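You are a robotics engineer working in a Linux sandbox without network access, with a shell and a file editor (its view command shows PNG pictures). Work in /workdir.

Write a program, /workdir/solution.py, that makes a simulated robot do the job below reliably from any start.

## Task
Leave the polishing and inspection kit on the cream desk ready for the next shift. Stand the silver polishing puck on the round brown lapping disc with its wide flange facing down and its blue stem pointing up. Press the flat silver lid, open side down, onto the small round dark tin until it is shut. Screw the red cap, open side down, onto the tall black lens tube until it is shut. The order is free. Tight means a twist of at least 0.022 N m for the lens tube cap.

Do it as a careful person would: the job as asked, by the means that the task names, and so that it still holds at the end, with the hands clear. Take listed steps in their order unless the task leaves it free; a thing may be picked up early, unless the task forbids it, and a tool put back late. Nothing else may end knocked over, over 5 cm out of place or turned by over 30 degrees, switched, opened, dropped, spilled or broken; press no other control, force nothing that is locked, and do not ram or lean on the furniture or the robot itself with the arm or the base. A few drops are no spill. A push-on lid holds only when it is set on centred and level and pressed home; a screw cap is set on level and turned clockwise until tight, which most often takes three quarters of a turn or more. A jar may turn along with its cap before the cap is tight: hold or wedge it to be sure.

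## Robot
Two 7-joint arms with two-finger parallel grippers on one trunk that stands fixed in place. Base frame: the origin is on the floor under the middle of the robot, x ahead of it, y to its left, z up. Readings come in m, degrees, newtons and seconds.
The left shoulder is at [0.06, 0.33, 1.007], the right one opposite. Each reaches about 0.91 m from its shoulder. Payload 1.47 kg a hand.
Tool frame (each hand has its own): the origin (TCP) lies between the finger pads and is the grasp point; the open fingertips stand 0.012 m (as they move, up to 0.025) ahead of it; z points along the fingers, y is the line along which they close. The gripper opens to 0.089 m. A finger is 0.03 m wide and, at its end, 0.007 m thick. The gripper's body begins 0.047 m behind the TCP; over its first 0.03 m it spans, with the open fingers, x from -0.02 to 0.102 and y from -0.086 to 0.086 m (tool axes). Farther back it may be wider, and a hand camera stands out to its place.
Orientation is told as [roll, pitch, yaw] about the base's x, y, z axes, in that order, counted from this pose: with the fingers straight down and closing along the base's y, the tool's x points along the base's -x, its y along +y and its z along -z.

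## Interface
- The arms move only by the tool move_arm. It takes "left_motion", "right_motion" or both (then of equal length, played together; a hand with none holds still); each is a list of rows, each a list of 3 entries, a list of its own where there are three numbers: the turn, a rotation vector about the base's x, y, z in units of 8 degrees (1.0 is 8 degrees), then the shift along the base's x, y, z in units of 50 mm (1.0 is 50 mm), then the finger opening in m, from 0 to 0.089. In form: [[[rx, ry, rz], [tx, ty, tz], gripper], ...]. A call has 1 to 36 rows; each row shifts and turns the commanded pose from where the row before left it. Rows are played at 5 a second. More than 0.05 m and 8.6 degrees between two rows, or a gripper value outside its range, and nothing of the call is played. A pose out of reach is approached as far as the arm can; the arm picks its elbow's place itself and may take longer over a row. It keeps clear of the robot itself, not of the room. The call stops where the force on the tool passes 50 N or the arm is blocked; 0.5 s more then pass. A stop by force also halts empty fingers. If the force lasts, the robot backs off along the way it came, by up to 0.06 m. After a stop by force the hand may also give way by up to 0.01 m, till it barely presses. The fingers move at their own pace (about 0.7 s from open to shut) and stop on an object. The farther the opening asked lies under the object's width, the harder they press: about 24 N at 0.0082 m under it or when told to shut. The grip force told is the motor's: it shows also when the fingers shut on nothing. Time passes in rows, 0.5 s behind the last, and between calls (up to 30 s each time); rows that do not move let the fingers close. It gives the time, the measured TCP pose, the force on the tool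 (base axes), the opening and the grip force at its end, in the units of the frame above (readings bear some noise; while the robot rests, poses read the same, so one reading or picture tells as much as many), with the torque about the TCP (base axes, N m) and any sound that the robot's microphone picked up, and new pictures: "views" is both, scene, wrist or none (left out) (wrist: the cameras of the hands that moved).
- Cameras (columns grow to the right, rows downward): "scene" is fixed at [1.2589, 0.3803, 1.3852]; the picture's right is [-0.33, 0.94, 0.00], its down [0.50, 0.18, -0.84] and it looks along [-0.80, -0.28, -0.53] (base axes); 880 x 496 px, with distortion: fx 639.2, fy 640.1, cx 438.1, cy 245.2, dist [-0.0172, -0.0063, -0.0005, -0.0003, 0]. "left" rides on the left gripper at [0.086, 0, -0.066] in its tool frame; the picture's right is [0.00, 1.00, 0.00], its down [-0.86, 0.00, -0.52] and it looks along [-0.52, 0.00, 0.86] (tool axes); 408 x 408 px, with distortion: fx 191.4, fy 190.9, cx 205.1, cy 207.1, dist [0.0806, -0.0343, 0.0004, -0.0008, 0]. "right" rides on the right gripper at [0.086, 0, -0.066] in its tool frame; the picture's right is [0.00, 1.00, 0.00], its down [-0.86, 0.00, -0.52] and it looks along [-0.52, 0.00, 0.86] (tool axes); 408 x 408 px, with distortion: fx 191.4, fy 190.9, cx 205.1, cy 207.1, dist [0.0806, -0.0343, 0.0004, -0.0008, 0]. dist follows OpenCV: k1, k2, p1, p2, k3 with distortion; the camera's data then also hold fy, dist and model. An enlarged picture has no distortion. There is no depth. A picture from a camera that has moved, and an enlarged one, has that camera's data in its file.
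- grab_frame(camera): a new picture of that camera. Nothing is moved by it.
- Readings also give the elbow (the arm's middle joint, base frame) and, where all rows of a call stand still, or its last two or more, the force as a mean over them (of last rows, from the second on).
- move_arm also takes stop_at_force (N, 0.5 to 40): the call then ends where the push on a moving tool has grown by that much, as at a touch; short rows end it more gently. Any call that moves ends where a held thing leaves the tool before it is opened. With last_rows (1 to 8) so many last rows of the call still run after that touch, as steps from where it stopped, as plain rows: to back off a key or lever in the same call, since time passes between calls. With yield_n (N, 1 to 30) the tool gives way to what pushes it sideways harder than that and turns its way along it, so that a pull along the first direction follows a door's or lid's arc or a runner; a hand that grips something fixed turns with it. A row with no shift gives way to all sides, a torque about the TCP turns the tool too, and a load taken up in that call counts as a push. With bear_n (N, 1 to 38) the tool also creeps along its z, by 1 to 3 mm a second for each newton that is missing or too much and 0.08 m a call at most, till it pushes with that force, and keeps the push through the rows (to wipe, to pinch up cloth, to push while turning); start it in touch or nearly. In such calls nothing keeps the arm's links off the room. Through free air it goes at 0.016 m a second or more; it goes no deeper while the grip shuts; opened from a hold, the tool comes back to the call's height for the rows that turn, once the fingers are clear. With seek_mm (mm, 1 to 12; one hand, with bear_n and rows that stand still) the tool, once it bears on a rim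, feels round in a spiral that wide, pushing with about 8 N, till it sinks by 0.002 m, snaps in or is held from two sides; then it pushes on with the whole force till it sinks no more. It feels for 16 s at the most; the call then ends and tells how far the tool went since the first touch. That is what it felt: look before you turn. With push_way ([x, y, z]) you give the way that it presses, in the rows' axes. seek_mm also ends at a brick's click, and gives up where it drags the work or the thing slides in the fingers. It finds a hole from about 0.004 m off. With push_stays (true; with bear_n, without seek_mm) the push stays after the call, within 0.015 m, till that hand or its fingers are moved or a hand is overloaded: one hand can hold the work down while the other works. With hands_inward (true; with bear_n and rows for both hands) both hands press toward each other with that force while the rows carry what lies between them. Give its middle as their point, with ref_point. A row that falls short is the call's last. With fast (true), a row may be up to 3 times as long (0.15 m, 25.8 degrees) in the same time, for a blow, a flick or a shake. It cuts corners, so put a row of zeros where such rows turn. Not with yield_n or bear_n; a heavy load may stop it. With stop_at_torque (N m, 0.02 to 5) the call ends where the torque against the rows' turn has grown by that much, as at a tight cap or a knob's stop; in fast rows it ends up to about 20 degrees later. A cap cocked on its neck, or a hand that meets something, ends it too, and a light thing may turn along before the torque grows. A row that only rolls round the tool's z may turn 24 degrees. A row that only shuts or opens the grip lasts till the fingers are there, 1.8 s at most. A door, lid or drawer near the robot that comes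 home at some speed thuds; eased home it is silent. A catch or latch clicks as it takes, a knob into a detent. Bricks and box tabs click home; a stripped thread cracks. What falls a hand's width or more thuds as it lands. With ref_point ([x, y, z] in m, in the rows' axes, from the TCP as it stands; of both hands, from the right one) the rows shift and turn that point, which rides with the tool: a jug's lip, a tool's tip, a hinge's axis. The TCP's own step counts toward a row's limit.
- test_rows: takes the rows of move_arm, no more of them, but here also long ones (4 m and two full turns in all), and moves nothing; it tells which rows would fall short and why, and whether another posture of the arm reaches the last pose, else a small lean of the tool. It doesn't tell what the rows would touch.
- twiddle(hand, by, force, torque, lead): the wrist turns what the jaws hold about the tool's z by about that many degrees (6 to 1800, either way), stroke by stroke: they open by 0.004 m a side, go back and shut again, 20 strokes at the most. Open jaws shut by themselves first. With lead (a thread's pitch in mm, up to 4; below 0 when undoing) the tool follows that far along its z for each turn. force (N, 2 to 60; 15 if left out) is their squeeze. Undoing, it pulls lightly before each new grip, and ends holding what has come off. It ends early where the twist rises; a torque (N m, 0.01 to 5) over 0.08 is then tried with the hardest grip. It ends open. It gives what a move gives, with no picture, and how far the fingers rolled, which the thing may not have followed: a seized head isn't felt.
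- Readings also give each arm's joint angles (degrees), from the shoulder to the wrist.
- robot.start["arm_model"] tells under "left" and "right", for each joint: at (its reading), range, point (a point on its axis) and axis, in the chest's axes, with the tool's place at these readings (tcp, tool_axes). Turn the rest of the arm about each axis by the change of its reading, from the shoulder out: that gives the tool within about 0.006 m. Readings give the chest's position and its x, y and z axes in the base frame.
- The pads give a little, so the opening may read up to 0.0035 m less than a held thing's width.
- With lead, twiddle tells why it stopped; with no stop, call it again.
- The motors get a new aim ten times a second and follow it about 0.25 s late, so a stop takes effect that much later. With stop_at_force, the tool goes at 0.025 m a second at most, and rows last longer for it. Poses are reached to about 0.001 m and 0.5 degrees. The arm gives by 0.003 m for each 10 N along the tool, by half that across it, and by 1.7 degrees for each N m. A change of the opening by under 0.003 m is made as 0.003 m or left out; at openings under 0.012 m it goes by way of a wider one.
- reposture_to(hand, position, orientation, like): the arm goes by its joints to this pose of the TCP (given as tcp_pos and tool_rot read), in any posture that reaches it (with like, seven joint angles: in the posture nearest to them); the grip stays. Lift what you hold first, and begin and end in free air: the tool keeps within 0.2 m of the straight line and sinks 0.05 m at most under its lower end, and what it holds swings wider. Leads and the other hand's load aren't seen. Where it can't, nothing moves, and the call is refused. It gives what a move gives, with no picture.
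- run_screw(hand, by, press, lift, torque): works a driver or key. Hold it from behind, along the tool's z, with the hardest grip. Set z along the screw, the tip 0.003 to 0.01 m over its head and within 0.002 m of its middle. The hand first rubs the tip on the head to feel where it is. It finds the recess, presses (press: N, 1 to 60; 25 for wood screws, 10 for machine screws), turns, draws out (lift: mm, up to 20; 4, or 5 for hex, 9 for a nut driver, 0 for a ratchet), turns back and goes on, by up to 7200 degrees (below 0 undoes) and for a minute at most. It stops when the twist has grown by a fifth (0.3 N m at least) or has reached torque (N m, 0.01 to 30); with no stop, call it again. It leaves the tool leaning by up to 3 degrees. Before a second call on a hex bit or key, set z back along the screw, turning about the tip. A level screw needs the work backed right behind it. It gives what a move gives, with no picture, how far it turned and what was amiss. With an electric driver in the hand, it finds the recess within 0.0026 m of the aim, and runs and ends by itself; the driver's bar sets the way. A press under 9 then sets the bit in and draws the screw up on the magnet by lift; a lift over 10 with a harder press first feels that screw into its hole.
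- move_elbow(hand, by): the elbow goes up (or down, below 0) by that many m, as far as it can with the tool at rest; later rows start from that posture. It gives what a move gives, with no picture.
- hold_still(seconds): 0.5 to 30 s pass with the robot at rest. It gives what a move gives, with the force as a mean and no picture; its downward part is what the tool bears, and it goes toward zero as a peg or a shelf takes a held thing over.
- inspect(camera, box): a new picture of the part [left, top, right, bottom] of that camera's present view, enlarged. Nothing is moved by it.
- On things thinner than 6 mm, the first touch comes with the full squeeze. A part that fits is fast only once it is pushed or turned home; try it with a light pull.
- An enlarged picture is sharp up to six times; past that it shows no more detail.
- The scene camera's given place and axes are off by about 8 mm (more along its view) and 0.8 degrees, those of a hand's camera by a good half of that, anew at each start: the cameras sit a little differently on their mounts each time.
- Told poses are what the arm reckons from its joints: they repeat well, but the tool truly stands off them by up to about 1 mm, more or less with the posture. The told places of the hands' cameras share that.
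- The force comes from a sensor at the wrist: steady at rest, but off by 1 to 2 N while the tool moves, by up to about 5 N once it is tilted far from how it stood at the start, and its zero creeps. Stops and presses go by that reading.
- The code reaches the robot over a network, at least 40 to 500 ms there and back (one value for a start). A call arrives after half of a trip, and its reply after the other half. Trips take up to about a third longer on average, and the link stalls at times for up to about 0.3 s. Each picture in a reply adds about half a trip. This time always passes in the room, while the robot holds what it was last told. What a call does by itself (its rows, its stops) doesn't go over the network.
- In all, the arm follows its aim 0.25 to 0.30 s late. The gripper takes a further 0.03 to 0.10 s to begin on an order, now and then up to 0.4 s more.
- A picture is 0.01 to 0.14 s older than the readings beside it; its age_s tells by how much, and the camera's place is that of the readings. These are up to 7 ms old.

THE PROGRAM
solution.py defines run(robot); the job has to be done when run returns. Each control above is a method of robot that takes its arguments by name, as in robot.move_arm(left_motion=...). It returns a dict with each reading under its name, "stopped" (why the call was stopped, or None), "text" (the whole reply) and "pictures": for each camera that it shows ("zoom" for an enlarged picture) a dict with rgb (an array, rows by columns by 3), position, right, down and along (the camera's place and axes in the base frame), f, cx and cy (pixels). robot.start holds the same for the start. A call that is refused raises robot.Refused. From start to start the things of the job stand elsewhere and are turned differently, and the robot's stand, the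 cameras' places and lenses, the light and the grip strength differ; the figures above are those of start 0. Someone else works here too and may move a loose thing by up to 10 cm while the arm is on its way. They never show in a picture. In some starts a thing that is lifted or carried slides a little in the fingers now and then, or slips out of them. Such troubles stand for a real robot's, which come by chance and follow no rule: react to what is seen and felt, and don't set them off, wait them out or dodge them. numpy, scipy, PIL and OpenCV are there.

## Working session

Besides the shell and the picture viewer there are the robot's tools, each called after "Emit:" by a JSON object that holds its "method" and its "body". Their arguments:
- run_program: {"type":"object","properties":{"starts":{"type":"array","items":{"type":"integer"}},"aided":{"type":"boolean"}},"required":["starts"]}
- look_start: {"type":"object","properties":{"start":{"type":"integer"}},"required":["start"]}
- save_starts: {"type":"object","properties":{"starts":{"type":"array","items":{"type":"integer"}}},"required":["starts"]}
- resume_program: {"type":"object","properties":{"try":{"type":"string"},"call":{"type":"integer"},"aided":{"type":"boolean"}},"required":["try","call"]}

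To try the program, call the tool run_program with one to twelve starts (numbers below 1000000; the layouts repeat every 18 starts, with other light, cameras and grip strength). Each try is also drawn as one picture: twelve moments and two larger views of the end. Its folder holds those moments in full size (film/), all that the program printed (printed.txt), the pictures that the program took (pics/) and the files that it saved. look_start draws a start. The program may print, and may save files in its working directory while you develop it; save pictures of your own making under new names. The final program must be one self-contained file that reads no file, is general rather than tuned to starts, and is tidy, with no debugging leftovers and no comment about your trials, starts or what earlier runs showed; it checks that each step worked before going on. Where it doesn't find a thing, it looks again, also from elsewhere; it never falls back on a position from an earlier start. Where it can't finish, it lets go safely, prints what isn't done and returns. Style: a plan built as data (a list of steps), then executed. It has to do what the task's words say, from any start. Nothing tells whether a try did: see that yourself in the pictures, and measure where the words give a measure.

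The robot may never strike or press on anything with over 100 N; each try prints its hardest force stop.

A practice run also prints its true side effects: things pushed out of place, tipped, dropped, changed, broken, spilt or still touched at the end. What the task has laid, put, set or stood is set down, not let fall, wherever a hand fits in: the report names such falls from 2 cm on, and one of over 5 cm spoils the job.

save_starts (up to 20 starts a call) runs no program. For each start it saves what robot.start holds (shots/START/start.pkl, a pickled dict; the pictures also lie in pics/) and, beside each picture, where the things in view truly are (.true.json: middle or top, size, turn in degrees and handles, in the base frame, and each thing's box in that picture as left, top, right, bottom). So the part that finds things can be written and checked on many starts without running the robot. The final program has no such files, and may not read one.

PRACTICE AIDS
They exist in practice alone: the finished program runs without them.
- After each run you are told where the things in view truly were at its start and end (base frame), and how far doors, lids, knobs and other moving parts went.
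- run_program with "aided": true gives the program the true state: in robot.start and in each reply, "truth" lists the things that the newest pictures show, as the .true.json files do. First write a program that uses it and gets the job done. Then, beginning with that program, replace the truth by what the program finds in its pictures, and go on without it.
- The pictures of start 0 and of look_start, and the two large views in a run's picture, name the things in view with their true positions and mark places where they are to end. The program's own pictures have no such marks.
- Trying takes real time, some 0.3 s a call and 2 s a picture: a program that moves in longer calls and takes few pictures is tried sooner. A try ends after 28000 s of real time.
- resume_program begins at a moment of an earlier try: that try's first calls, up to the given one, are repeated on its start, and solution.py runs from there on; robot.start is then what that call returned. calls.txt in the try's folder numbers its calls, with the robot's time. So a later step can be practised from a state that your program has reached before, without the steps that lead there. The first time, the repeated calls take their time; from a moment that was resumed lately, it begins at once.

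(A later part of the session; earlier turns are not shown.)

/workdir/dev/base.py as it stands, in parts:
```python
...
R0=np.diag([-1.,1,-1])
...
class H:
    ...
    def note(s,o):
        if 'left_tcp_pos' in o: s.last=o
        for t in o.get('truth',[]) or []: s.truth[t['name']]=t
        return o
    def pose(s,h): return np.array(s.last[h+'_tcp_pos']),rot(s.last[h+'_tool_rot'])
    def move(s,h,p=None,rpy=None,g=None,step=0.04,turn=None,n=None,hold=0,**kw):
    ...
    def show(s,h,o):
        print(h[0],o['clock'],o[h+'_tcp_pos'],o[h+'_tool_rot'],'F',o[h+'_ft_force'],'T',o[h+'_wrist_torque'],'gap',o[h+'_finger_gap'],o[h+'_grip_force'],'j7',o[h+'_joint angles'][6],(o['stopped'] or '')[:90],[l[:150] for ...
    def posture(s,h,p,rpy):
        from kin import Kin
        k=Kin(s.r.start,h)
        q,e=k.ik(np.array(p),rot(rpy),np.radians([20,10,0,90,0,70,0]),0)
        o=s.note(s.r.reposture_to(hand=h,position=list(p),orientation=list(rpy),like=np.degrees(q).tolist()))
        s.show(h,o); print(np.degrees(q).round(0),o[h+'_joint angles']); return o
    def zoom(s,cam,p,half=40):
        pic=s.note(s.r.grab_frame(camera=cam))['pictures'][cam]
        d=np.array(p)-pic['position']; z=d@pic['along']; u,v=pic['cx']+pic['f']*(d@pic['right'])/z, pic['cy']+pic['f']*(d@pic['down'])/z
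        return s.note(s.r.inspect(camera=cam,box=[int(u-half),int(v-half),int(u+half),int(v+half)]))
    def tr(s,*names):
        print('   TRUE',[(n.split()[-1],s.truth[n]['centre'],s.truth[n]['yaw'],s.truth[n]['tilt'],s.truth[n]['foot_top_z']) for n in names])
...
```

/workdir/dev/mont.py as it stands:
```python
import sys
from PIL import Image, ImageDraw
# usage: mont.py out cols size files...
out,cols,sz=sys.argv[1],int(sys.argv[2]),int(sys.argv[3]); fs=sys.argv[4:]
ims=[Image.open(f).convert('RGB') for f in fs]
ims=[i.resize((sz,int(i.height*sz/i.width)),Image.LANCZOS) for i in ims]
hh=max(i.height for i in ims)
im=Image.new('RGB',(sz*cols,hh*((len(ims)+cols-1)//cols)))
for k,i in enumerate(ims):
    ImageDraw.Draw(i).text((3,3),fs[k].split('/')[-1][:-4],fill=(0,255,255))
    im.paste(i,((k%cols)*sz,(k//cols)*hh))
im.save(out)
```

View /tmp/m.png

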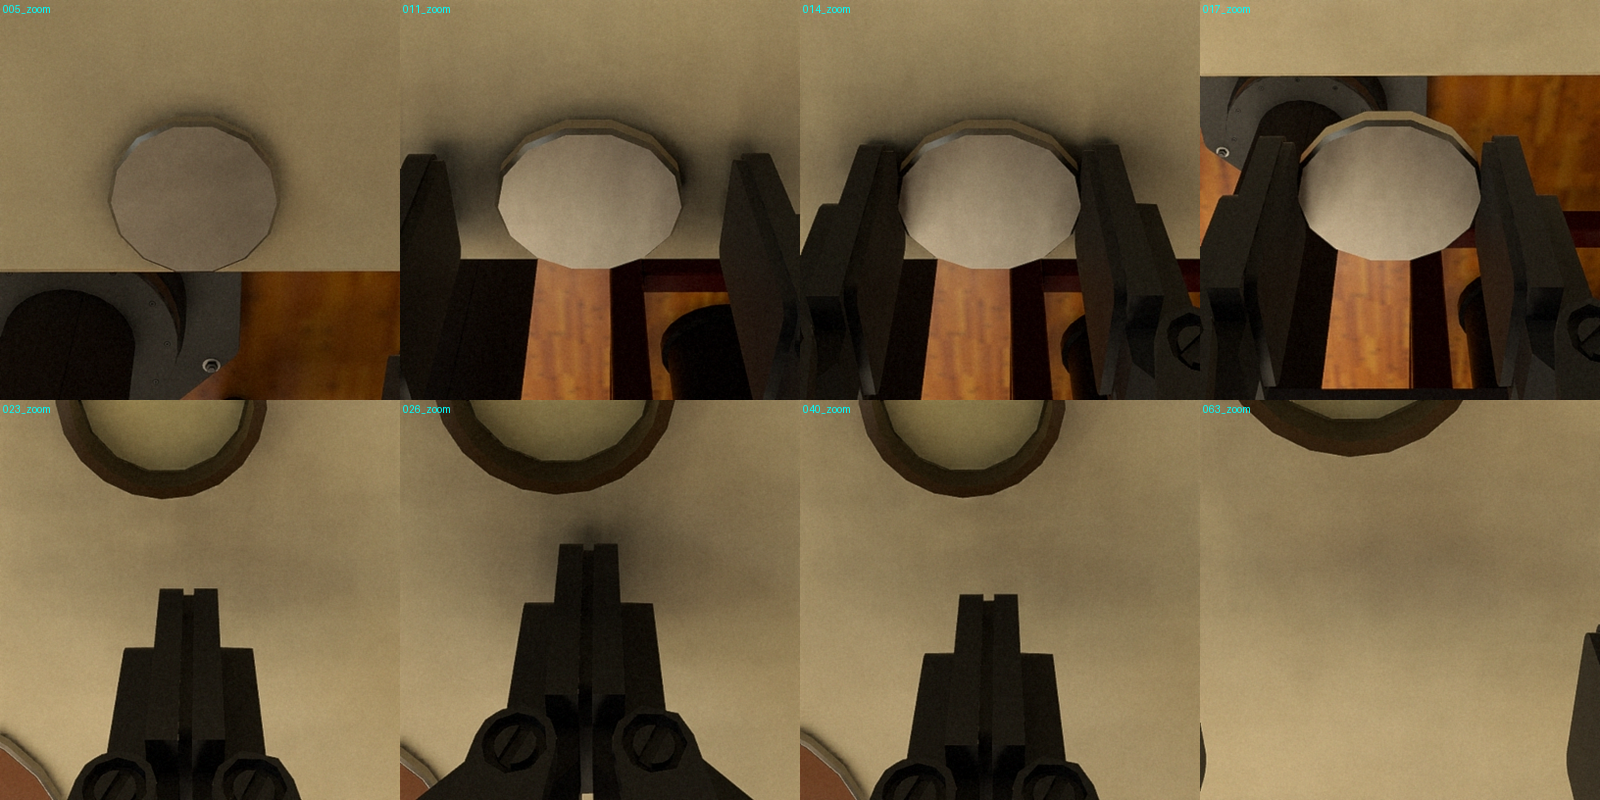

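```bash
cd /workdir; cat > solution.py <<'E'
import sys; sys.path.insert(0,'/workdir/dev')
from base import *
def run(robot):
    h=H(robot)
    a='right'
    def C(n):
        h.note(robot.grab_frame(camera=a)); return np.array(h.truth[n]['centre'])
    lid=np.array(h.truth['gel tin lid']['centre'])
    h.posture(a,[0.52,-0.2,1.0],[0,0,180])
    for k in range(3):
        lid=C('gel tin lid')
        h.move(a,[lid[0],lid[1],0.83],g=0.06,hold=2);lid=C('gel tin lid')
        h.move(a,[lid[0],lid[1],0.785],hold=2)
        h.move(a,[lid[0],lid[1],0.7745],hold=2)
        h.move(a,g=0.0); h.tr('gel tin lid')
        h.move(a,[lid[0],lid[1],0.82]); tin=C('gel tin')
        o=h.move(a,[tin[0],tin[1],0.82],hold=2);tin=C('gel tin')
        if o['stopped']: continue
        o=h.move(a,[tin[0],tin[1],0.82],hold=2);tin=C('gel tin')
        if o['stopped']: continue
        h.zoom(a,tin+[0,0,0.02],70)
        o=h.move(a,[tin[0],tin[1],0.797],hold=2)
        if not o['stopped']: break
    h.zoom(a,tin,70); h.tr('gel tin lid','gel tin')
    o=h.move(a,[tin[0],tin[1],0.78],step=0.002,stop_at_force=2)
    h.zoom(a,tin,70); h.tr('gel tin lid','gel tin')
    for f in (3,):
        h.move(a,bear_n=f,n=5); h.note(robot.grab_frame(camera=a));h.tr('gel tin lid','gel tin')
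    h.move(a,g=0.06)
    p,_=h.pose(a)
    h.move(a,p+[0,0,0.04]);h.zoom(a,tin,50);h.move(a,[tin[0],tin[1],0.81],g=0,hold=2);h.move(a,[tin[0],tin[1],0.80],hold=2)
    o=h.move(a,[tin[0],tin[1],0.78],step=0.002,stop_at_force=2)
    for f in (4,8,12,16,20,28,36):
        h.move(a,bear_n=f,n=5); h.note(robot.grab_frame(camera=a));h.tr('gel tin lid','gel tin')
    h.move(a,p+[0,0,0.06],g=0.06,hold=2)
    h.move(a,p+[0,0,0.04],g=0.06,hold=2)
    h.zoom(a,tin,50); h.tr('gel tin lid','gel tin')
E
```

```text
(no output)
```

Emit:
{"method": "run_program", "body": {"starts": [3], "aided": true}}

```text
start 3: the program ran to its end; ended at 42 s after 48 calls; force stops 0; side effects: none; picture: runs/007_start3/film.png
truly, at the start (base frame, m): polishing puck middle [0.844, 0.125, 0.771], turned 77.0 degrees; lapping disc middle [0.653, 0.105, 0.752], turned -77.0 degrees; gel tin middle [0.641, -0.021, 0.758], turned 30.0 degrees; extra long lens tube middle [0.682, -0.524, 0.8], turned 70.0 degrees; mounted lens middle [0.6, 0.453, 0.756], turned -90.0 degrees; stereo microscope power button middle [0.633, 0.383, 0.778], slid to -0.0 (shut 0.0, open 0.002); spare amplifier middle [0.62, 0.84, 1.03], turned -108.0 degrees; microscope zoom knob middle [0.786, 0.36, 1.01], turned to 0.0 degrees (shut 0.0, open 120.0); spare lamp supply middle [0.62, 0.84, 0.85], turned -108.0 degrees; microscope head middle [0.762, 0.313, 1.02], slid to 0.0238 (shut 0.0, open 0.024); gel tin lid middle [0.53, -0.22, 0.752], turned -90.0 degrees; lens tube cap middle [0.52, -0.4, 0.756], turned -90.0 degrees; stereo microscope middle [0.766, 0.313, 0.916], turned -90.0 degrees; microscope focus knob middle [0.866, 0.275, 0.9], turned to 297.5 degrees (shut 0.0, open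 300.0)
truly, at the end (base frame, m): polishing puck middle [0.844, 0.125, 0.771], turned 77.0 degrees; lapping disc middle [0.653, 0.105, 0.752], turned -77.0 degrees; gel tin middle [0.645, -0.021, 0.758], turned 30.0 degrees; extra long lens tube middle [0.682, -0.524, 0.8], turned 70.0 degrees; gel tin lid middle [0.645, -0.021, 0.769], turned -90.0 degrees; parts box middle [0.71, -0.2, 0.775], turned -90.0 degrees; tied patch cord middle [0.868, -0.064, 0.755], turned -95.0 degrees; mounted lens middle [0.6, 0.453, 0.756], turned -90.0 degrees; stereo microscope power button middle [0.633, 0.383, 0.778], slid to -0.0 (shut 0.0, open 0.002); spare amplifier middle [0.62, 0.84, 1.03], turned -108.0 degrees; microscope zoom knob middle [0.786, 0.36, 1.01], turned to 0.0 degrees (shut 0.0, open 120.0); spare lamp supply middle [0.62, 0.84, 0.85], turned -108.0 degrees; microscope head middle [0.762, 0.313, 1.02], slid to 0.0238 (shut 0.0, open 0.024); tied patch cord middle [0.868, -0.264, 0.755], turned -90.0 degrees; stereo microscope middle [0.766, 0.313, 0.916], turned -90.0 degrees; microscope focus knob middle [0.866, 0.275, 0.9], turned to 297.5 degrees (shut 0.0, open 300.0)
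truly, parts that move: stereo microscope power button slides from 0 (shut) to 2 (open) mm: -0 at the start, -0 to -0 on the way, -0 at the end; microscope zoom knob turns from 0 (shut) to 120 (open) degrees: 0 at the start, 0 to 0 on the way, 0 at the end; microscope head slides from 0 (shut) to 24 (open) mm: 23.8 at the start, 23.8 to 23.8 on the way, 23.8 at the end; microscope focus knob turns from 0 (shut) to 300 (open) degrees: 297.5 at the start, 297.5 to 297.5 on the way, 297.5 at the end
.0213, 0.8097] [0.0, 0.1, -179.9] F [-0.1, 0.2, 0.0] T [-0.04, -0.03, 0.0] gap 0.0 22.2 j7 26.6  []
r 25.3 [0.6413, -0.0212, 0.8007] [0.0, 0.1, -179.9] F [-0.3, -0.1, 0.2] T [0.02, -0.04, 0.01] gap 0.0 22.3 j7 26.6  []
r 26.6 [0.6413, -0.0211, 0.7971] [0.0, 0.1, -179.9] F [0.0, 0.0, 0.4] T [0.0, -0.01, 0.0] gap 0.0 22.0 j7 26.6 stopped in row 4 (right hand): the force on the tool changed by as much as was asked; the  []
r 28.2 [0.6418, -0.0208, 0.797] [0.0, 0.1, -179.9] F [-1.6, -0.7, 4.7] T [-0.04, 0.01, 0.0] gap 0.0 21.7 j7 26.5  []
   TRUE [('lid', [0.642, -0.02, 0.77], -90.0, 0, [0.767, 0.772]), ('tin', [0.642, -0.021, 0.758], 30.0, 0, [0.75, 0.766])]
r 29.9 [0.6422, -0.0206, 0.7968] [-0.1, 0.3, -179.9] F [-2.5, -1.6, 8.6] T [-0.06, 0.05, 0.0] gap 0.0 22.1 j7 26.6  []
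   TRUE [('lid', [0.643, -0.02, 0.77], -90.0, 0, [0.767, 0.772]), ('tin', [0.642, -0.02, 0.758], 30.0, 0, [0.75, 0.766])]
r 31.6 [0.643, -0.0204, 0.7966] [-0.2, 0.3, -179.9] F [-4.1, -1.8, 12.4] T [-0.05, 0.11, 0.01] gap 0.0 21.9 j7 26.5  []
   TRUE [('lid', [0.644, -0.02, 0.77], -90.0, 0, [0.767, 0.772]), ('tin', [0.643, -0.02, 0.758], 30.0, 0, [0.75, 0.766])]
r 33.4 [0.6432, -0.0203, 0.7965] [-0.2, 0.4, -179.9] F [-4.5, -2.2, 16.0] T [-0.09, 0.15, 0.01] gap 0.0 22.6 j7 26.5  []
   TRUE [('lid', [0.644, -0.02, 0.77], -90.0, 0, [0.767, 0.772]), ('tin', [0.643, -0.02, 0.758], 30.0, 0, [0.75, 0.766])]
r 35.1 [0.6438, -0.02, 0.7965] [-0.3, 0.5, -179.9] F [-6.4, -3.2, 20.4] T [-0.12, 0.19, 0.0] gap 0.0 21.8 j7 26.5  []
   TRUE [('lid', [0.644, -0.019, 0.77], -90.0, 0, [0.767, 0.772]), ('tin', [0.644, -0.02, 0.758], 30.0, 0, [0.75, 0.766])]
r 36.8 [0.6448, -0.0192, 0.7955] [-0.3, 0.7, -179.9] F [-8.5, -4.8, 27.2] T [-0.14, 0.27, 0.02] gap 0.0 22.1 j7 26.5  ['heard: snap']
   TRUE [('lid', [0.646, -0.019, 0.769], -90.0, 0, [0.766, 0.771]), ('tin', [0.646, -0.018, 0.758], 30.0, 0, [0.75, 0.766])]
r 38.5 [0.6471, -0.0179, 0.7954] [-0.6, 1.0, -179.9] F [-8.7, -4.9, 35.1] T [-0.1, 0.4, 0.02] gap 0.0 21.9 j7 26.4  []
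   TRUE [('lid', [0.648, -0.017, 0.769], -90.0, 1, [0.766, 0.771]), ('tin', [0.648, -0.017, 0.758], 30.0, 0, [0.75, 0.766])]
r 40.1 [0.6355, -0.0235, 0.8223] [0.1, 0.2, -179.9] F [-0.1, 0.1, 0.0] T [-0.02, -0.02, -0.01] gap 0.0595 0.2 j7 26.8  []
r 41.3 [0.6406, -0.0212, 0.831] [0.1, 0.2, -179.9] F [-0.2, 0.1, 0.1] T [-0.02, -0.03, 0.0] gap 0.0595 0.1 j7 26.8  []
   TRUE [('lid', [0.645, -0.021, 0.769], -90.0, 0, [0.766, 0.771]), ('tin', [0.645, -0.021, 0.758], 30.0, 0, [0.75, 0.766])]
```

```bash
cd /workdir; R=$(ls -d runs/* | tail -1); cut -c1-200 $R/printed.txt | head -n -18;  python dev/mont.py /tmp/m.png 5 330 $R/pics/*zoom.png
```

```text
r 3.9 [0.5204, -0.2002, 1.0001] [0.0, -0.1, -180.0] F [-0.4, -0.1, 0.0] T [0.0, -0.06, 0.01] gap 0.0888 0.0 j7 15.6  []
[ 16.   0.  -0. 111.   0.  69.  16.] [24.0, 0.6, -8.3, 110.8, 0.1, 68.7, 15.6]
r 6.0 [0.5289, -0.2204, 0.8301] [0.0, 0.0, -179.9] F [0.0, 0.3, 0.0] T [-0.05, -0.01, 0.01] gap 0.06 0.0 j7 11.0  []
r 7.6 [0.5304, -0.2198, 0.785] [0.0, 0.0, -179.9] F [0.0, 0.0, 0.0] T [-0.01, -0.01, 0.0] gap 0.06 0.2 j7 10.0  []
r 8.8 [0.5296, -0.22, 0.7748] [0.0, 0.0, -179.9] F [-0.1, 0.0, 0.0] T [-0.01, -0.02, 0.0] gap 0.06 0.2 j7 9.8  []
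r 10.5 [0.5296, -0.22, 0.7749] [0.0, 0.0, -179.9] F [-0.2, 0.1, 0.1] T [-0.02, -0.04, 0.0] gap 0.0408 28.7 j7 9.8  []
   TRUE [('lid', [0.53, -0.22, 0.753], -90.0, 0, [0.75, 0.755])]
r 11.5 [0.5303, -0.2199, 0.8196] [0.0, 0.0, -179.9] F [-0.2, 0.1, -0.1] T [-0.03, -0.02, -0.01] gap 0.0408 27.5 j7 10.8  []
r 13.9 [0.6413, -0.0208, 0.8199] [0.0, 0.0, -179.9] F [-0.1, 0.1, -0.3] T [-0.02, -0.03, 0.0] gap 0.0408 27.4 j7 26.5  []
r 15.2 [0.6414, -0.0211, 0.82] [0.0, 0.0, -179.9] F [-0.1, -0.1, -0.1] T [0.01, -0.03, 0.0] gap 0.0408 27.9 j7 26.5  []
r 16.7 [0.6407, -0.0217, 0.7968] [0.0, 0.0, -179.9] F [0.1, -0.1, -0.4] T [0.02, 0.02, 0.01] gap 0.0408 27.7 j7 26.4  []
   TRUE [('lid', [0.641, -0.022, 0.774], -90.0, 0, [0.772, 0.777]), ('tin', [0.641, -0.021, 0.758], 30.0, 0, [0.75, 0.766])]
r 18.5 [0.6405, -0.0208, 0.7925] [0.0, 0.0, -179.9] F [-0.2, 0.0, 0.3] T [-0.01, -0.04, 0.01] gap 0.0408 28.2 j7 26.5 stopped in row 5 (right hand): the force on the tool changed by as much as was ask
   TRUE [('lid', [0.641, -0.021, 0.77], -90.0, 0, [0.767, 0.772]), ('tin', [0.641, -0.021, 0.758], 30.0, 0, [0.75, 0.766])]
r 20.5 [0.6413, -0.0205, 0.7924] [0.0, 0.0, -179.9] F [-1.1, -0.6, 3.3] T [-0.04, 0.03, 0.01] gap 0.0408 27.6 j7 26.5  []
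   TRUE [('lid', [0.642, -0.021, 0.77], -90.0, 0, [0.767, 0.772]), ('tin', [0.641, -0.021, 0.758], 30.0, 0, [0.75, 0.766])]
r 21.6 [0.6409, -0.0208, 0.7903] [0.0, 0.0, -179.9] F [0.0, -0.1, 0.1] T [0.01, -0.01, 0.0] gap 0.06 0.0 j7 26.5  []
r 22.6 [0.6407, -0.0208, 0.8303] [0.0, 0.0, -179.9] F [0.0, 0.2, -0.4] T [-0.04, -0.01, 0.0] gap 0.06 0.0 j7 26.7  []
r 24.1 [0.6407, -0.0213, 0.8097] [0.0, 0.1, -179.9] F [-0.1, 0.2, 0.0] T [-0.04, -0.03, 0.0] gap 0.0 22.2 j7 26.6  []
r 25.3 [0.6413, -0.0212, 0.8007] [0.0, 0.1, -179.9] F [-0.3, -0.1, 0.2] T [0.02, -0.04, 0.01] gap 0.0 22.3 j7 26.6  []
```

View /tmp/m.png

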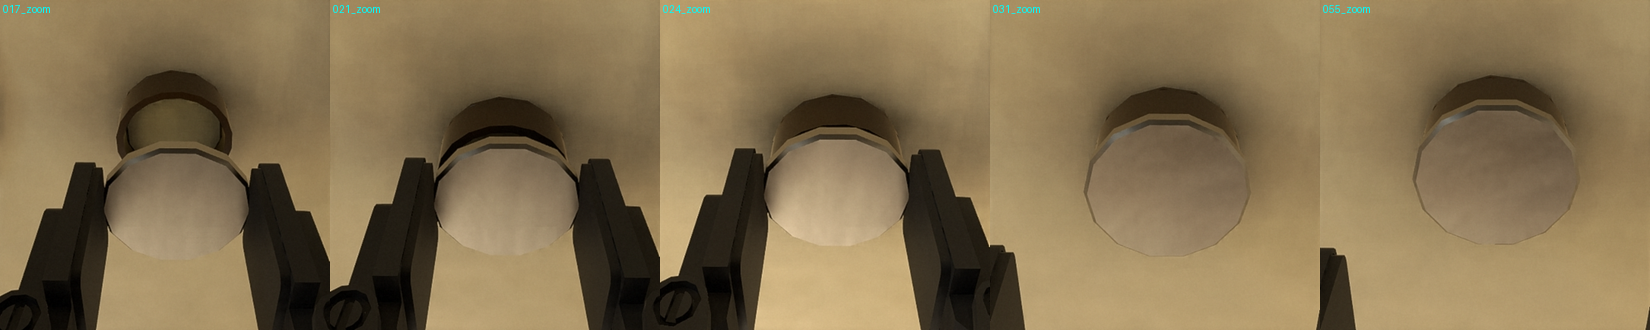

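```bash
cd /workdir; cat > solution.py <<'E'
import sys; sys.path.insert(0,'/workdir/dev')
from base import *
def run(robot):
    h=H(robot)
    for a,s in(('left',1),('right',-1)):
        p,_=h.pose(a)
        h.move(a,[min(p[0],0.45),p[1],1.12])
        h.move(a,[0.42,s*0.36,1.17],g=0.0)
    h.posture('left',[0.50,0.48,1.16],[0,35,180])
    h.posture('right',[0.50,-0.04,1.16],[0,35,180])
    V=[]
    for k in range(7):
        x=0.50 if k%2==0 else 0.43
        P={'left':np.array([x,0.48-0.08*k,1.16]),'right':np.array([x,-0.04-0.08*k,1.16])}
        rows={a+'_motion':[[[0,0,0],list((P[a]-h.pose(a)[0])/3/0.05),0.0]]*3+[[[0,0,0],[0,0,0],0.0]]*2 for a in P}
        o=h.note(robot.move_arm(**rows,views='wrist'))
        for a in P:
            h.show(a,o); print(o[a+'_joint angles'])
            V.append((a,o['pictures'][a],{k:v for k,v in o.items() if k.startswith(a)}))
    pickle.dump(V,open('survey.pkl','wb'))
E
cat > dev/last.sh <<'E'
ls -d /workdir/runs/* | tail -${1:-1}
E
```

```text
(no output)
```

Emit:
{"method": "run_program", "body": {"starts": [14]}}

```text
start 14: the program ran to its end; ended at 28 s after 13 calls; force stops 0; side effects: none; picture: runs/008_start14/film.png
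truly, at the start (base frame, m): polishing puck middle [0.586, 0.3, 0.771], turned -7.0 degrees; lapping disc middle [0.675, 0.165, 0.752], turned 123.0 degrees; gel tin middle [0.545, 0.062, 0.758], turned -104.0 degrees; extra long lens tube middle [0.729, -0.329, 0.8], turned -145.0 degrees; lens case middle [0.655, -0.33, 0.761], turned -90.0 degrees; parts box middle [0.672, -0.451, 0.8], turned -96.0 degrees; lens tube cap middle [0.57, -0.239, 0.756], turned -90.0 degrees; gel tin lid middle [0.58, -0.059, 0.752], turned -90.0 degrees; hex driver middle [0.868, -0.425, 0.761], turned -95.0 degrees; microscope head middle [0.762, 0.363, 1.02], slid to 0.0238 (shut 0.0, open 0.024); parts box middle [0.76, -0.039, 0.775], turned -90.0 degrees; photodetector middle [0.861, -0.576, 0.792], turned -93.0 degrees
truly, at the end (base frame, m): polishing puck middle [0.586, 0.3, 0.771], turned -7.0 degrees; lapping disc middle [0.675, 0.165, 0.752], turned 123.0 degrees; gel tin middle [0.545, 0.062, 0.758], turned -104.0 degrees; extra long lens tube middle [0.729, -0.329, 0.8], turned -145.0 degrees; parts box middle [0.672, -0.451, 0.8], turned -96.0 degrees; gel tin lid middle [0.58, -0.059, 0.752], turned -90.0 degrees
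truly, parts that move: microscope head slides from 0 (shut) to 24 (open) mm: 23.8 at the start, 23.8 to 23.8 on the way, 23.8 at the end; stereo microscope power button slides from 0 (shut) to 2 (open) mm: -0 at the start, -0 to -0 on the way, -0 at the end; microscope zoom knob turns from 0 (shut) to 120 (open) degrees: 0 at the start, 0 to 0 on the way, 0 at the end; microscope focus knob turns from 0 (shut) to 300 (open) degrees: 297.5 at the start, 297.5 to 297.5 on the way, 297.5 at the end
.2, -31.5]
r 14.7 [0.5001, -0.0396, 1.1596] [0.0, 35.1, 179.9] F [0.3, -0.2, 0.1] T [-0.01, 0.05, 0.07] gap 0.0 20.3 j7 51.5  []
[ 42. -11.   0. 109. -27.  58.  51.] [42.2, -10.6, -0.4, 108.5, -27.1, 57.5, 51.5]
l 16.4 [0.4994, 0.4802, 1.1598] [0.2, 35.0, -179.8] F [-0.1, 0.2, 0.1] T [-0.02, -0.04, -0.02] gap 0.0 22.9 j7 -31.5  []
[-24.6, -26.0, 0.3, 123.6, 17.9, 51.3, -31.5]
r 16.4 [0.5, -0.0397, 1.1597] [0.0, 35.1, 180.0] F [0.3, -0.3, 0.0] T [0.0, 0.03, 0.08] gap 0.0 20.6 j7 51.5  []
[42.2, -10.7, -0.5, 108.5, -27.1, 57.5, 51.5]
l 18.3 [0.4299, 0.4, 1.1603] [0.2, 35.0, -179.8] F [0.0, -0.1, -0.1] T [0.0, -0.04, 0.0] gap 0.0 22.6 j7 -23.8  []
[-23.4, -44.9, 5.3, 135.8, 17.2, 56.3, -23.8]
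r 18.3 [0.4296, -0.1205, 1.1604] [0.0, 35.1, 180.0] F [0.3, -0.1, 0.0] T [-0.03, 0.01, 0.05] gap 0.0 20.2 j7 48.3  []
[41.3, -31.2, -1.3, 126.0, -26.2, 59.6, 48.3]
l 20.1 [0.5008, 0.3197, 1.1602] [0.2, 35.0, -179.8] F [0.1, 0.0, -0.2] T [0.0, -0.02, 0.0] gap 0.0 22.1 j7 -11.9  []
[-24.4, -34.7, 19.3, 128.6, 17.9, 50.2, -11.9]
r 20.1 [0.5002, -0.2004, 1.1602] [0.0, 35.1, -180.0] F [0.3, -0.3, -0.1] T [0.0, 0.0, 0.08] gap 0.0 19.8 j7 35.0  []
[38.5, -28.3, -13.2, 124.3, -25.7, 53.1, 35.0]
l 22.0 [0.4294, 0.2406, 1.1593] [0.2, 35.0, -179.8] F [0.0, 0.0, 0.0] T [0.0, -0.03, 0.0] gap 0.0 22.6 j7 -2.8  []
[-19.2, -49.7, 24.0, 135.1, 19.8, 56.9, -2.8]
r 22.0 [0.4302, -0.2796, 1.1598] [0.0, 35.1, 180.0] F [0.2, -0.2, -0.1] T [-0.01, 0.0, 0.06] gap 0.0 19.5 j7 28.8  []
[34.5, -47.7, -14.5, 135.9, -26.8, 59.3, 28.8]
l 23.8 [0.5006, 0.159, 1.1605] [0.2, 35.0, -179.8] F [0.2, 0.0, 0.1] T [-0.01, 0.01, 0.0] gap 0.0 22.8 j7 8.4  []
[-27.4, -34.8, 40.8, 121.8, 17.3, 51.5, 8.4]
r 23.8 [0.5003, -0.3603, 1.1604] [-0.1, 35.1, 180.0] F [0.3, -0.2, -0.2] T [0.0, 0.01, 0.08] gap 0.0 20.0 j7 16.7  []
[36.4, -38.7, -29.8, 127.9, -27.6, 53.1, 16.7]
l 25.8 [0.4297, 0.0806, 1.1598] [0.2, 35.0, -179.8] F [0.2, 0.0, 0.0] T [0.01, -0.01, 0.0] gap 0.0 22.6 j7 17.4  []
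[-22.6, -44.5, 45.6, 122.3, 20.3, 58.1, 17.4]
r 25.8 [0.4294, -0.4401, 1.1602] [0.0, 35.1, 179.9] F [0.3, -0.1, -0.1] T [-0.01, 0.02, 0.06] gap 0.0 20.0 j7 7.7  []
[29.3, -53.8, -31.6, 133.3, -29.6, 60.7, 7.7]
l 27.7 [0.4998, -0.0001, 1.1606] [0.2, 35.0, -179.7] F [0.0, -0.1, -0.2] T [0.01, -0.04, 0.0] gap 0.0 22.4 j7 27.7  []
[-44.2, -30.4, 70.7, 103.4, 13.3, 56.0, 27.7]
r 27.7 [0.5007, -0.5197, 1.1593] [-0.1, 35.1, 180.0] F [0.0, -0.2, -0.2] T [-0.01, -0.02, 0.08] gap 0.0 20.2 j7 -1.8  []
[39.8, -41.7, -49.5, 119.6, -29.2, 55.3, -1.8]
```

```bash
cd /workdir; R=$(ls -d runs/* | tail -1); python dev/mont.py /tmp/m.png 4 408 $(ls $R/pics/*left.png | sed -n '2p;4p;6p;8p') $(ls $R/pics/*right.png | sed -n '2p;4p;6p;8p'); ls $R; du -sh $R; df -h /workdir | tail -1
```

```text
calls.txt
film
film.png
pics
printed.txt
solution.py
survey.pkl
16M	runs/008_start14
/dev/vda        252G  1.5G   80G   2% /
```

View /tmp/m.png

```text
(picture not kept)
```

```bash
cd /workdir; cat > dev/stereo.py <<'E'
import numpy as np, cv2, pickle, sys, time
class View:
    def __init__(s,pic):
        f=pic['f']; s.K=np.array([[f,0,pic['cx']],[0,pic.get('fy',f),pic['cy']],[0,0,1.]])
        rgb=pic['rgb']; s.valid=np.ones(rgb.shape[:2],np.uint8)
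        if 'dist' in pic:
            rgb=cv2.undistort(rgb,s.K,np.array(pic['dist'],float)); s.valid=cv2.undistort(s.valid*255,s.K,np.array(pic['dist'],float))==255
        s.rgb=rgb.astype(np.float32)
        s.c=np.array(pic['position'],float); R=np.array([pic['right'],pic['down'],pic['along']],float)
        u,_,vt=np.linalg.svd(R); s.R=u@vt
    def project(s,P):
        q=(np.asarray(P)-s.c)@s.R.T@s.K.T
        return q[...,:2]/q[...,2:]
    def plane(s,z):
        return s.K@s.R@np.array([[1,0,-s.c[0]],[0,1,-s.c[1]],[0,0,z-s.c[2]]])
    def at(s,uv,z):
        d=np.c_[uv,np.ones(len(uv))]@np.linalg.inv(s.K).T@s.R
        return s.c+d*((z-s.c[2])/d[:,2])[:,None]
def edge_cloud(views,rows=232):
    feats=[];masks=[]
    for v in views:
        g=np.log(cv2.GaussianBlur(v.rgb,(0,0),0.8)+25)
        g-=np.median(g[:rows].reshape(-1,3),0)
        l=g.mean(2)
        f=np.dstack([g.mean(2),2*(g[...,0]-g[...,2]),cv2.Sobel(l,-1,1,0)/2,cv2.Sobel(l,-1,0,1)/2])
        m=cv2.erode(v.valid.astype(np.uint8),np.ones((5,5)),borderValue=0); m[rows:]=0
        f[m==0]=9
        feats.append(f); masks.append(m)
    top=np.mean([v.c[2] for v in views])
    zs=top-1/np.linspace(1/(top-0.70),1/0.13,220)
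    off=np.array([(a,b) for a in(-2,0,2) for b in(-2,0,2)])
    clouds=[]
    for i,v in enumerate(views):
        f=feats[i]
        e=cv2.Canny((f[...,2]*1000).astype(np.int16),(f[...,3]*1000).astype(np.int16),50,90,L2gradient=True)
        e[cv2.erode(masks[i],np.ones((7,7)))==0]=0
        y,x=np.nonzero(e); uv=np.c_[x,y]
        pts=(uv[:,None]+off).astype(np.float32)
        ref=f[pts[...,1].astype(int),pts[...,0].astype(int)]
        nb=sorted(range(len(views)),key=lambda j:np.linalg.norm(views[j].c-v.c))[1:5]
        cost=np.zeros((len(zs),len(nb),len(uv)),np.float32)
        for k,z in enumerate(zs):
            Hi=np.linalg.inv(v.plane(z))
            for n,j in enumerate(nb):
                q=cv2.perspectiveTransform(pts,views[j].plane(z)@Hi)
                d=cv2.remap(feats[j],q,None,cv2.INTER_LINEAR,borderValue=(9,9,9,9))
                cost[k,n]=np.minimum(cv2.absdiff(d,ref),0.5).reshape(len(uv),-1).mean(1)
        cost.sort(1); c=cost[:,:2].mean(1)
        k=c.argmin(0); best=c.min(0)
        other=np.where(abs(np.arange(len(zs))[:,None]-k)>5,c,9).min(0)
        ok=(best<0.75*other)&(k>0)&(k<len(zs)-1)
        clouds.append(v.at(uv[ok],zs[k[ok]]))
    from scipy.spatial import cKDTree
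    trees=[cKDTree(c) for c in clouds]
    out=[]
    for i,c in enumerate(clouds):
        votes=sum(t.query(c,distance_upper_bound=0.006)[0]<1 for j,t in enumerate(trees) if j!=i)
        out.append(np.c_[c,votes])
    return np.vstack(out)
def draw(P,marks=()):
    im=np.zeros((600,1400+500,3),np.uint8)+30
    P=P[np.argsort(P[:,2])]
    col=cv2.applyColorMap(np.clip((P[:,2]-0.74)/0.36*255,0,255).astype(np.uint8)[:,None],cv2.COLORMAP_TURBO)[:,0]
    for p,c in zip(P,col):
        cv2.circle(im,(int((0.7-p[1])*1000),int((1.0-p[0])*1000)),1,c.tolist(),-1)
        if 0.15<p[1]<0.55 and p[0]<1: cv2.circle(im,(1400+int((p[0]-0.5)*1000),int((1.25-p[2])*1000)),1,c.tolist(),-1)
    for x in np.arange(0.5,1.0,0.1): cv2.putText(im,f'{x:.1f}',(0,int((1-x)*1000)),0,0.4,(255,255,255)); cv2.putText(im,f'|{x:.1f}',(1400+int((x-.5)*1000),590),0,0.4,(255,255,255))
    for y in np.arange(-0.6,0.7,0.1): cv2.putText(im,f'|{y:.1f}',(int((0.7-y)*1000),590),0,0.4,(255,255,255))
    for z in np.arange(0.75,1.2,0.05): cv2.putText(im,f'_{z:.2f}',(1400,int((1.25-z)*1000)),0,0.4,(255,255,255))
    return im
if __name__=='__main__':
    V=pickle.load(open(sys.argv[1],'rb')); t=time.time()
    P=np.vstack([edge_cloud([View(p) for a,p,_ in V if a==h]) for h in('left','right')])
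    print(time.time()-t,len(P),(P[:,3]>=1).sum(),(P[:,3]>=2).sum())
    cv2.imwrite('/tmp/m.png',draw(P[P[:,3]>=int(sys.argv[2])]))
E
python dev/stereo.py runs/008_start14/survey.pkl 1
```

```text
18.096142768859863 54829 46361 36080
```

View /tmp/m.png

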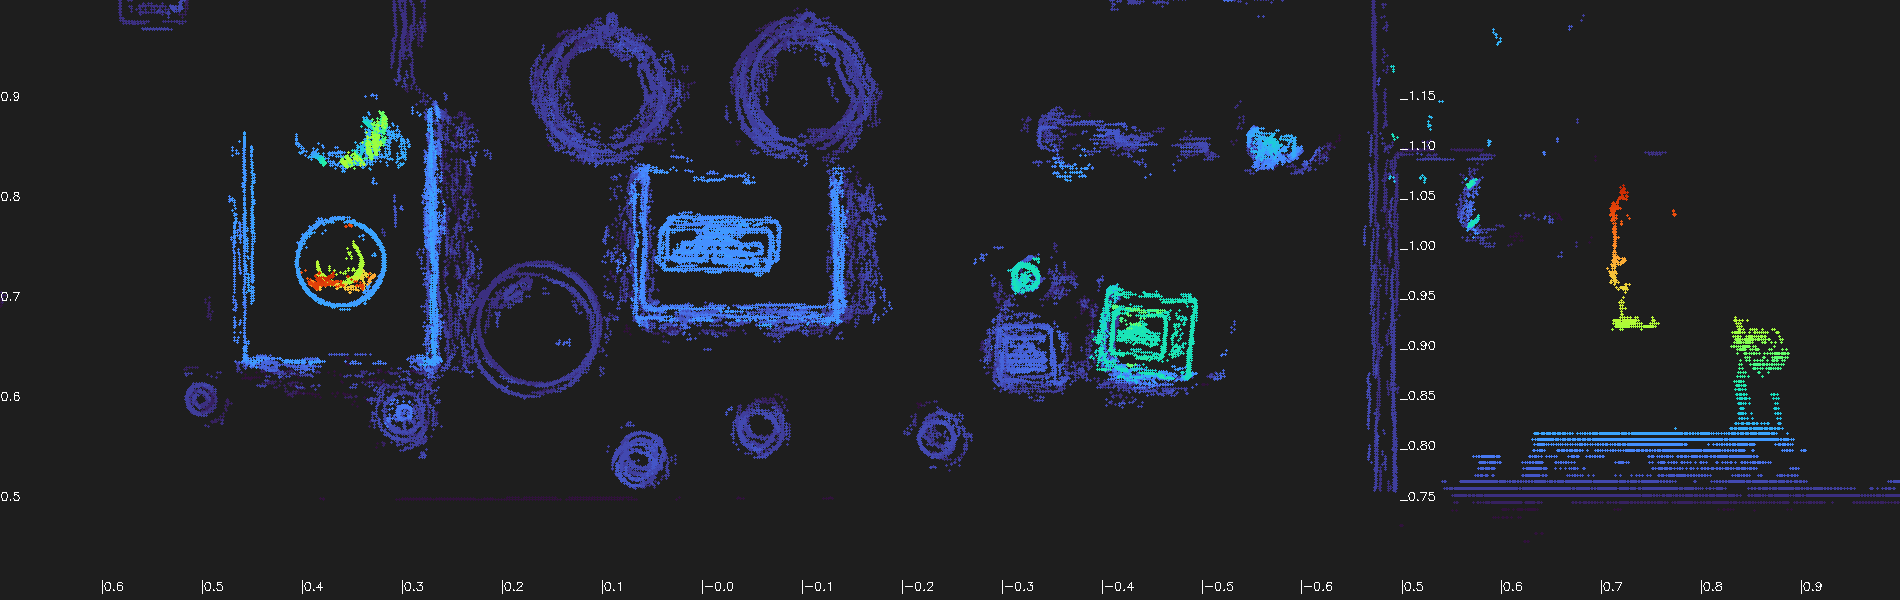

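```bash
cd /workdir; cat > solution.py <<'E'
import sys; sys.path.insert(0,'/workdir/dev')
from base import *
from stereo import View
import cv2
def run(robot):
    h=H(robot); a='right'
    sc=robot.start['pictures']['scene']
    p=np.array([0.45,-0.2,0.98])
    L=p+[0,0,0.1]-sc['position']; L/=np.linalg.norm(L)
    side=np.cross(L,[0,0,1]); side/=np.linalg.norm(side); z=np.cross(L,side)
    if z[2]>0: z=-z
    ims=[]
    for name,g in(('x',0.06),('y',0.06),('y',0.089),('y',0.0)):
        if name=='x': x=side; y=np.cross(z,x)
        else: x=L; y=np.cross(z,x)
        R=np.c_[x,y,z]
        rpy=Rot.from_matrix(R@R0.T).as_euler('xyz',degrees=True)
        h.posture(a,p,rpy); h.move(a,g=g,hold=4)
        v=View(robot.grab_frame(camera='scene')['pictures']['scene'])
        P,R=h.pose(a)
        u,w=v.project(P-0.12*z)
        v=View(robot.inspect(camera='scene',box=[int(u-150),int(w-125),int(u+150),int(w+125)])['pictures']['zoom'])
        ax=R[:,0] if name=='x' else R[:,1]
        A,B=np.meshgrid(np.arange(-0.13,0.13,0.0006),np.arange(-0.32,0.05,0.0006))
        uv=v.project(P+A[...,None]*ax+B[...,None]*R[:,2]).astype(np.float32)
        im=cv2.remap(v.rgb,uv,None,cv2.INTER_LINEAR)
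        im=(255*(im/255)**0.7).astype(np.uint8)
        for t in range(-120,121,20):
            c=int((t/1000+0.13)/0.0006); im[::4,c]=(0,255,255); cv2.putText(im,str(t),(c-10,610),0,0.3,(255,255,0))
        for t in range(-300,41,20):
            c=int((t/1000+0.32)/0.0006); im[c,::4]=(0,255,255); cv2.putText(im,str(t),(0,c),0,0.35,(255,255,0))
        ims.append(im)
    cv2.imwrite('/tmp/grip.png',np.hstack(ims)[...,::-1])
    cv2.imwrite('grip.png',np.hstack(ims)[...,::-1])
E
cat > /tmp/t.py <<'E'
import sys; sys.path.insert(0,'dev')
from stereo import *
obs={'a':{0:(590,167),8:(585,238),4:(560,258),10:(660,194),11:(660,162),12:(545,208),13:(762,67),1:(607,96),15:(688,88)},'b':{0:(661,176),8:(626,240),4:(625,267),10:(724,200),11:(708,159),12:(612,215),13:(785,57),1:(618,86),15:(703,74)}}
for k,o in obs.items():
    A=np.zeros((3,3));b=np.zeros(3)
    for s,uv in o.items():
        v=View(pickle.load(open(f'shots/{s}/start.pkl','rb'))['pictures']['scene'])
        d=v.at(np.array([uv]),0)[0]-v.c; d/=np.linalg.norm(d); M=np.eye(3)-np.outer(d,d); A+=M; b+=M@v.c
    print(np.linalg.solve(A,b))
E
python /tmp/t.py
```

```text
[0.68328083 0.3310715  1.13395162]
[0.68351507 0.39437886 1.13607077]
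```

Emit:
{"method": "run_program", "body": {"starts": [8]}}

```text
start 8: the program crashed; ended at 9 s after 4 calls; force stops 0; side effects: none; picture: runs/009_start8/film.png
truly, at the start (base frame, m): polishing puck middle [0.781, 0.188, 0.771], turned 65.0 degrees; lapping disc middle [0.655, 0.137, 0.752], turned 109.0 degrees; gel tin middle [0.679, -0.192, 0.758], turned 111.0 degrees; extra long lens tube middle [0.563, -0.364, 0.8], turned -42.0 degrees; lens tube cap middle [0.57, -0.252, 0.756], turned -90.0 degrees; parts box middle [0.672, -0.464, 0.8], turned -96.0 degrees; lens case middle [0.655, -0.343, 0.761], turned -90.0 degrees; mounted lens middle [0.6, 0.503, 0.756], turned -90.0 degrees; stereo microscope power button middle [0.633, 0.433, 0.778], slid to -0.0 (shut 0.0, open 0.002); spare lamp supply current dial middle [0.444, 0.863, 0.848], turned to 0.0 degrees (shut 0.0, open 180.0); microscope head middle [0.762, 0.363, 1.02], slid to 0.0238 (shut 0.0, open 0.024); microscope zoom knob middle [0.786, 0.41, 1.01], turned to 0.0 degrees (shut 0.0, open 120.0); spare amplifier middle [0.62, 0.89, 1.03], turned -108.0 degrees; gel tin lid middle [0.58, -0.072, 0.752], turned -90.0 degrees
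truly, at the end (base frame, m): polishing puck middle [0.781, 0.188, 0.771], turned 65.0 degrees; lapping disc middle [0.655, 0.137, 0.752], turned 109.0 degrees; gel tin middle [0.679, -0.192, 0.758], turned 111.0 degrees; extra long lens tube middle [0.563, -0.364, 0.8], turned -42.0 degrees; lens tube cap middle [0.57, -0.252, 0.756], turned -90.0 degrees; gel tin lid middle [0.58, -0.072, 0.752], turned -90.0 degrees; lens case middle [0.655, -0.343, 0.761], turned -90.0 degrees; mounted lens middle [0.6, 0.503, 0.756], turned -90.0 degrees; stereo microscope power button middle [0.633, 0.433, 0.778], slid to -0.0 (shut 0.0, open 0.002); spare lamp supply current dial middle [0.444, 0.863, 0.848], turned to 0.0 degrees (shut 0.0, open 180.0); parts box middle [0.672, -0.464, 0.8], turned -96.0 degrees; microscope head middle [0.762, 0.363, 1.02], slid to 0.0238 (shut 0.0, open 0.024); parts box middle [0.76, -0.052, 0.775], turned -90.0 degrees; microscope zoom knob middle [0.786, 0.41, 1.01], turned to 0.0 degrees (shut 0.0, open 120.0); spare amplifier middle [0.62, 0.89, 1.03], turned -108.0 degrees
truly, parts that move: stereo microscope power button slides from 0 (shut) to 2 (open) mm: -0 at the start, -0 to -0 on the way, -0 at the end; spare lamp supply current dial turns from 0 (shut) to 180 (open) degrees: 0 at the start, 0 to 0 on the way, 0 at the end; microscope head slides from 0 (shut) to 24 (open) mm: 23.8 at the start, 23.8 to 23.8 on the way, 23.8 at the end; microscope zoom knob turns from 0 (shut) to 120 (open) degrees: 0 at the start, 0 to 0 on the way, 0 at the end
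r 6.0 [0.4497, -0.2002, 0.9802] [41.3, 0.0, -68.0] F [-0.1, 0.0, 0.0] T [0.0, -0.01, 0.0] gap 0.0888 0.0 j7 -99.8  []
[  20.  -34.   -0.  164.   12.    9. -103.] [20.9, -33.9, -2.3, 164.3, 6.8, 8.3, -99.8]
r 8.1 [0.4498, -0.2002, 0.9803] [41.3, 0.0, -68.1] F [0.0, -0.1, 0.0] T [0.02, -0.01, 0.01] gap 0.0601 0.0 j7 -99.7  []
Traceback (most recent call last):
  File "solution.py", line 22, in run
    v=View(robot.inspect(camera='scene',box=[int(u-150),int(w-125),int(u+150),int(w+125)])['pictures']['zoom'])
           ~~~~~~~~~~~~~^^^^^^^^^^^^^^^^^^^^^^^^^^^^^^^^^^^^^^^^^^^^^^^^^^^^^^^^^^^^^^^^^^
Refused: -13 is not a number from 0 to 496
```

```bash
cd /workdir; cp $(ls -d runs/* | tail -1)/grip.png /tmp/m.png
```

```text
cp: cannot stat 'runs/009_start8/grip.png': No such file or directory
```

View /tmp/m.png

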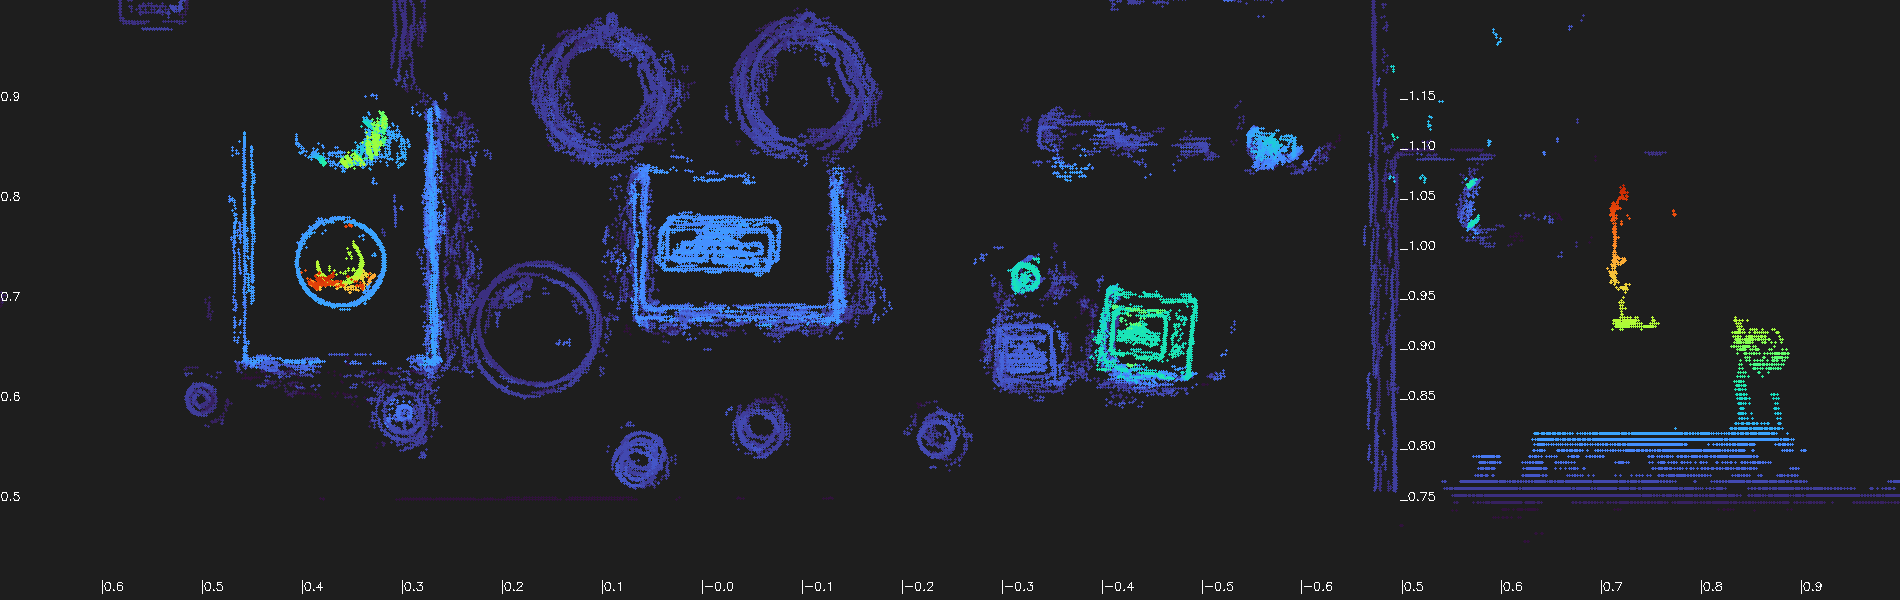

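```bash
cd /workdir; sed -i 's/int(w-125)/max(0,int(w-125))/; s/\[0.45,-0.2,0.98\]/[0.5,-0.1,0.95]/; s#    cv2.imwrite(./tmp/grip.png.*##' solution.py
```

```text
(no output)
```

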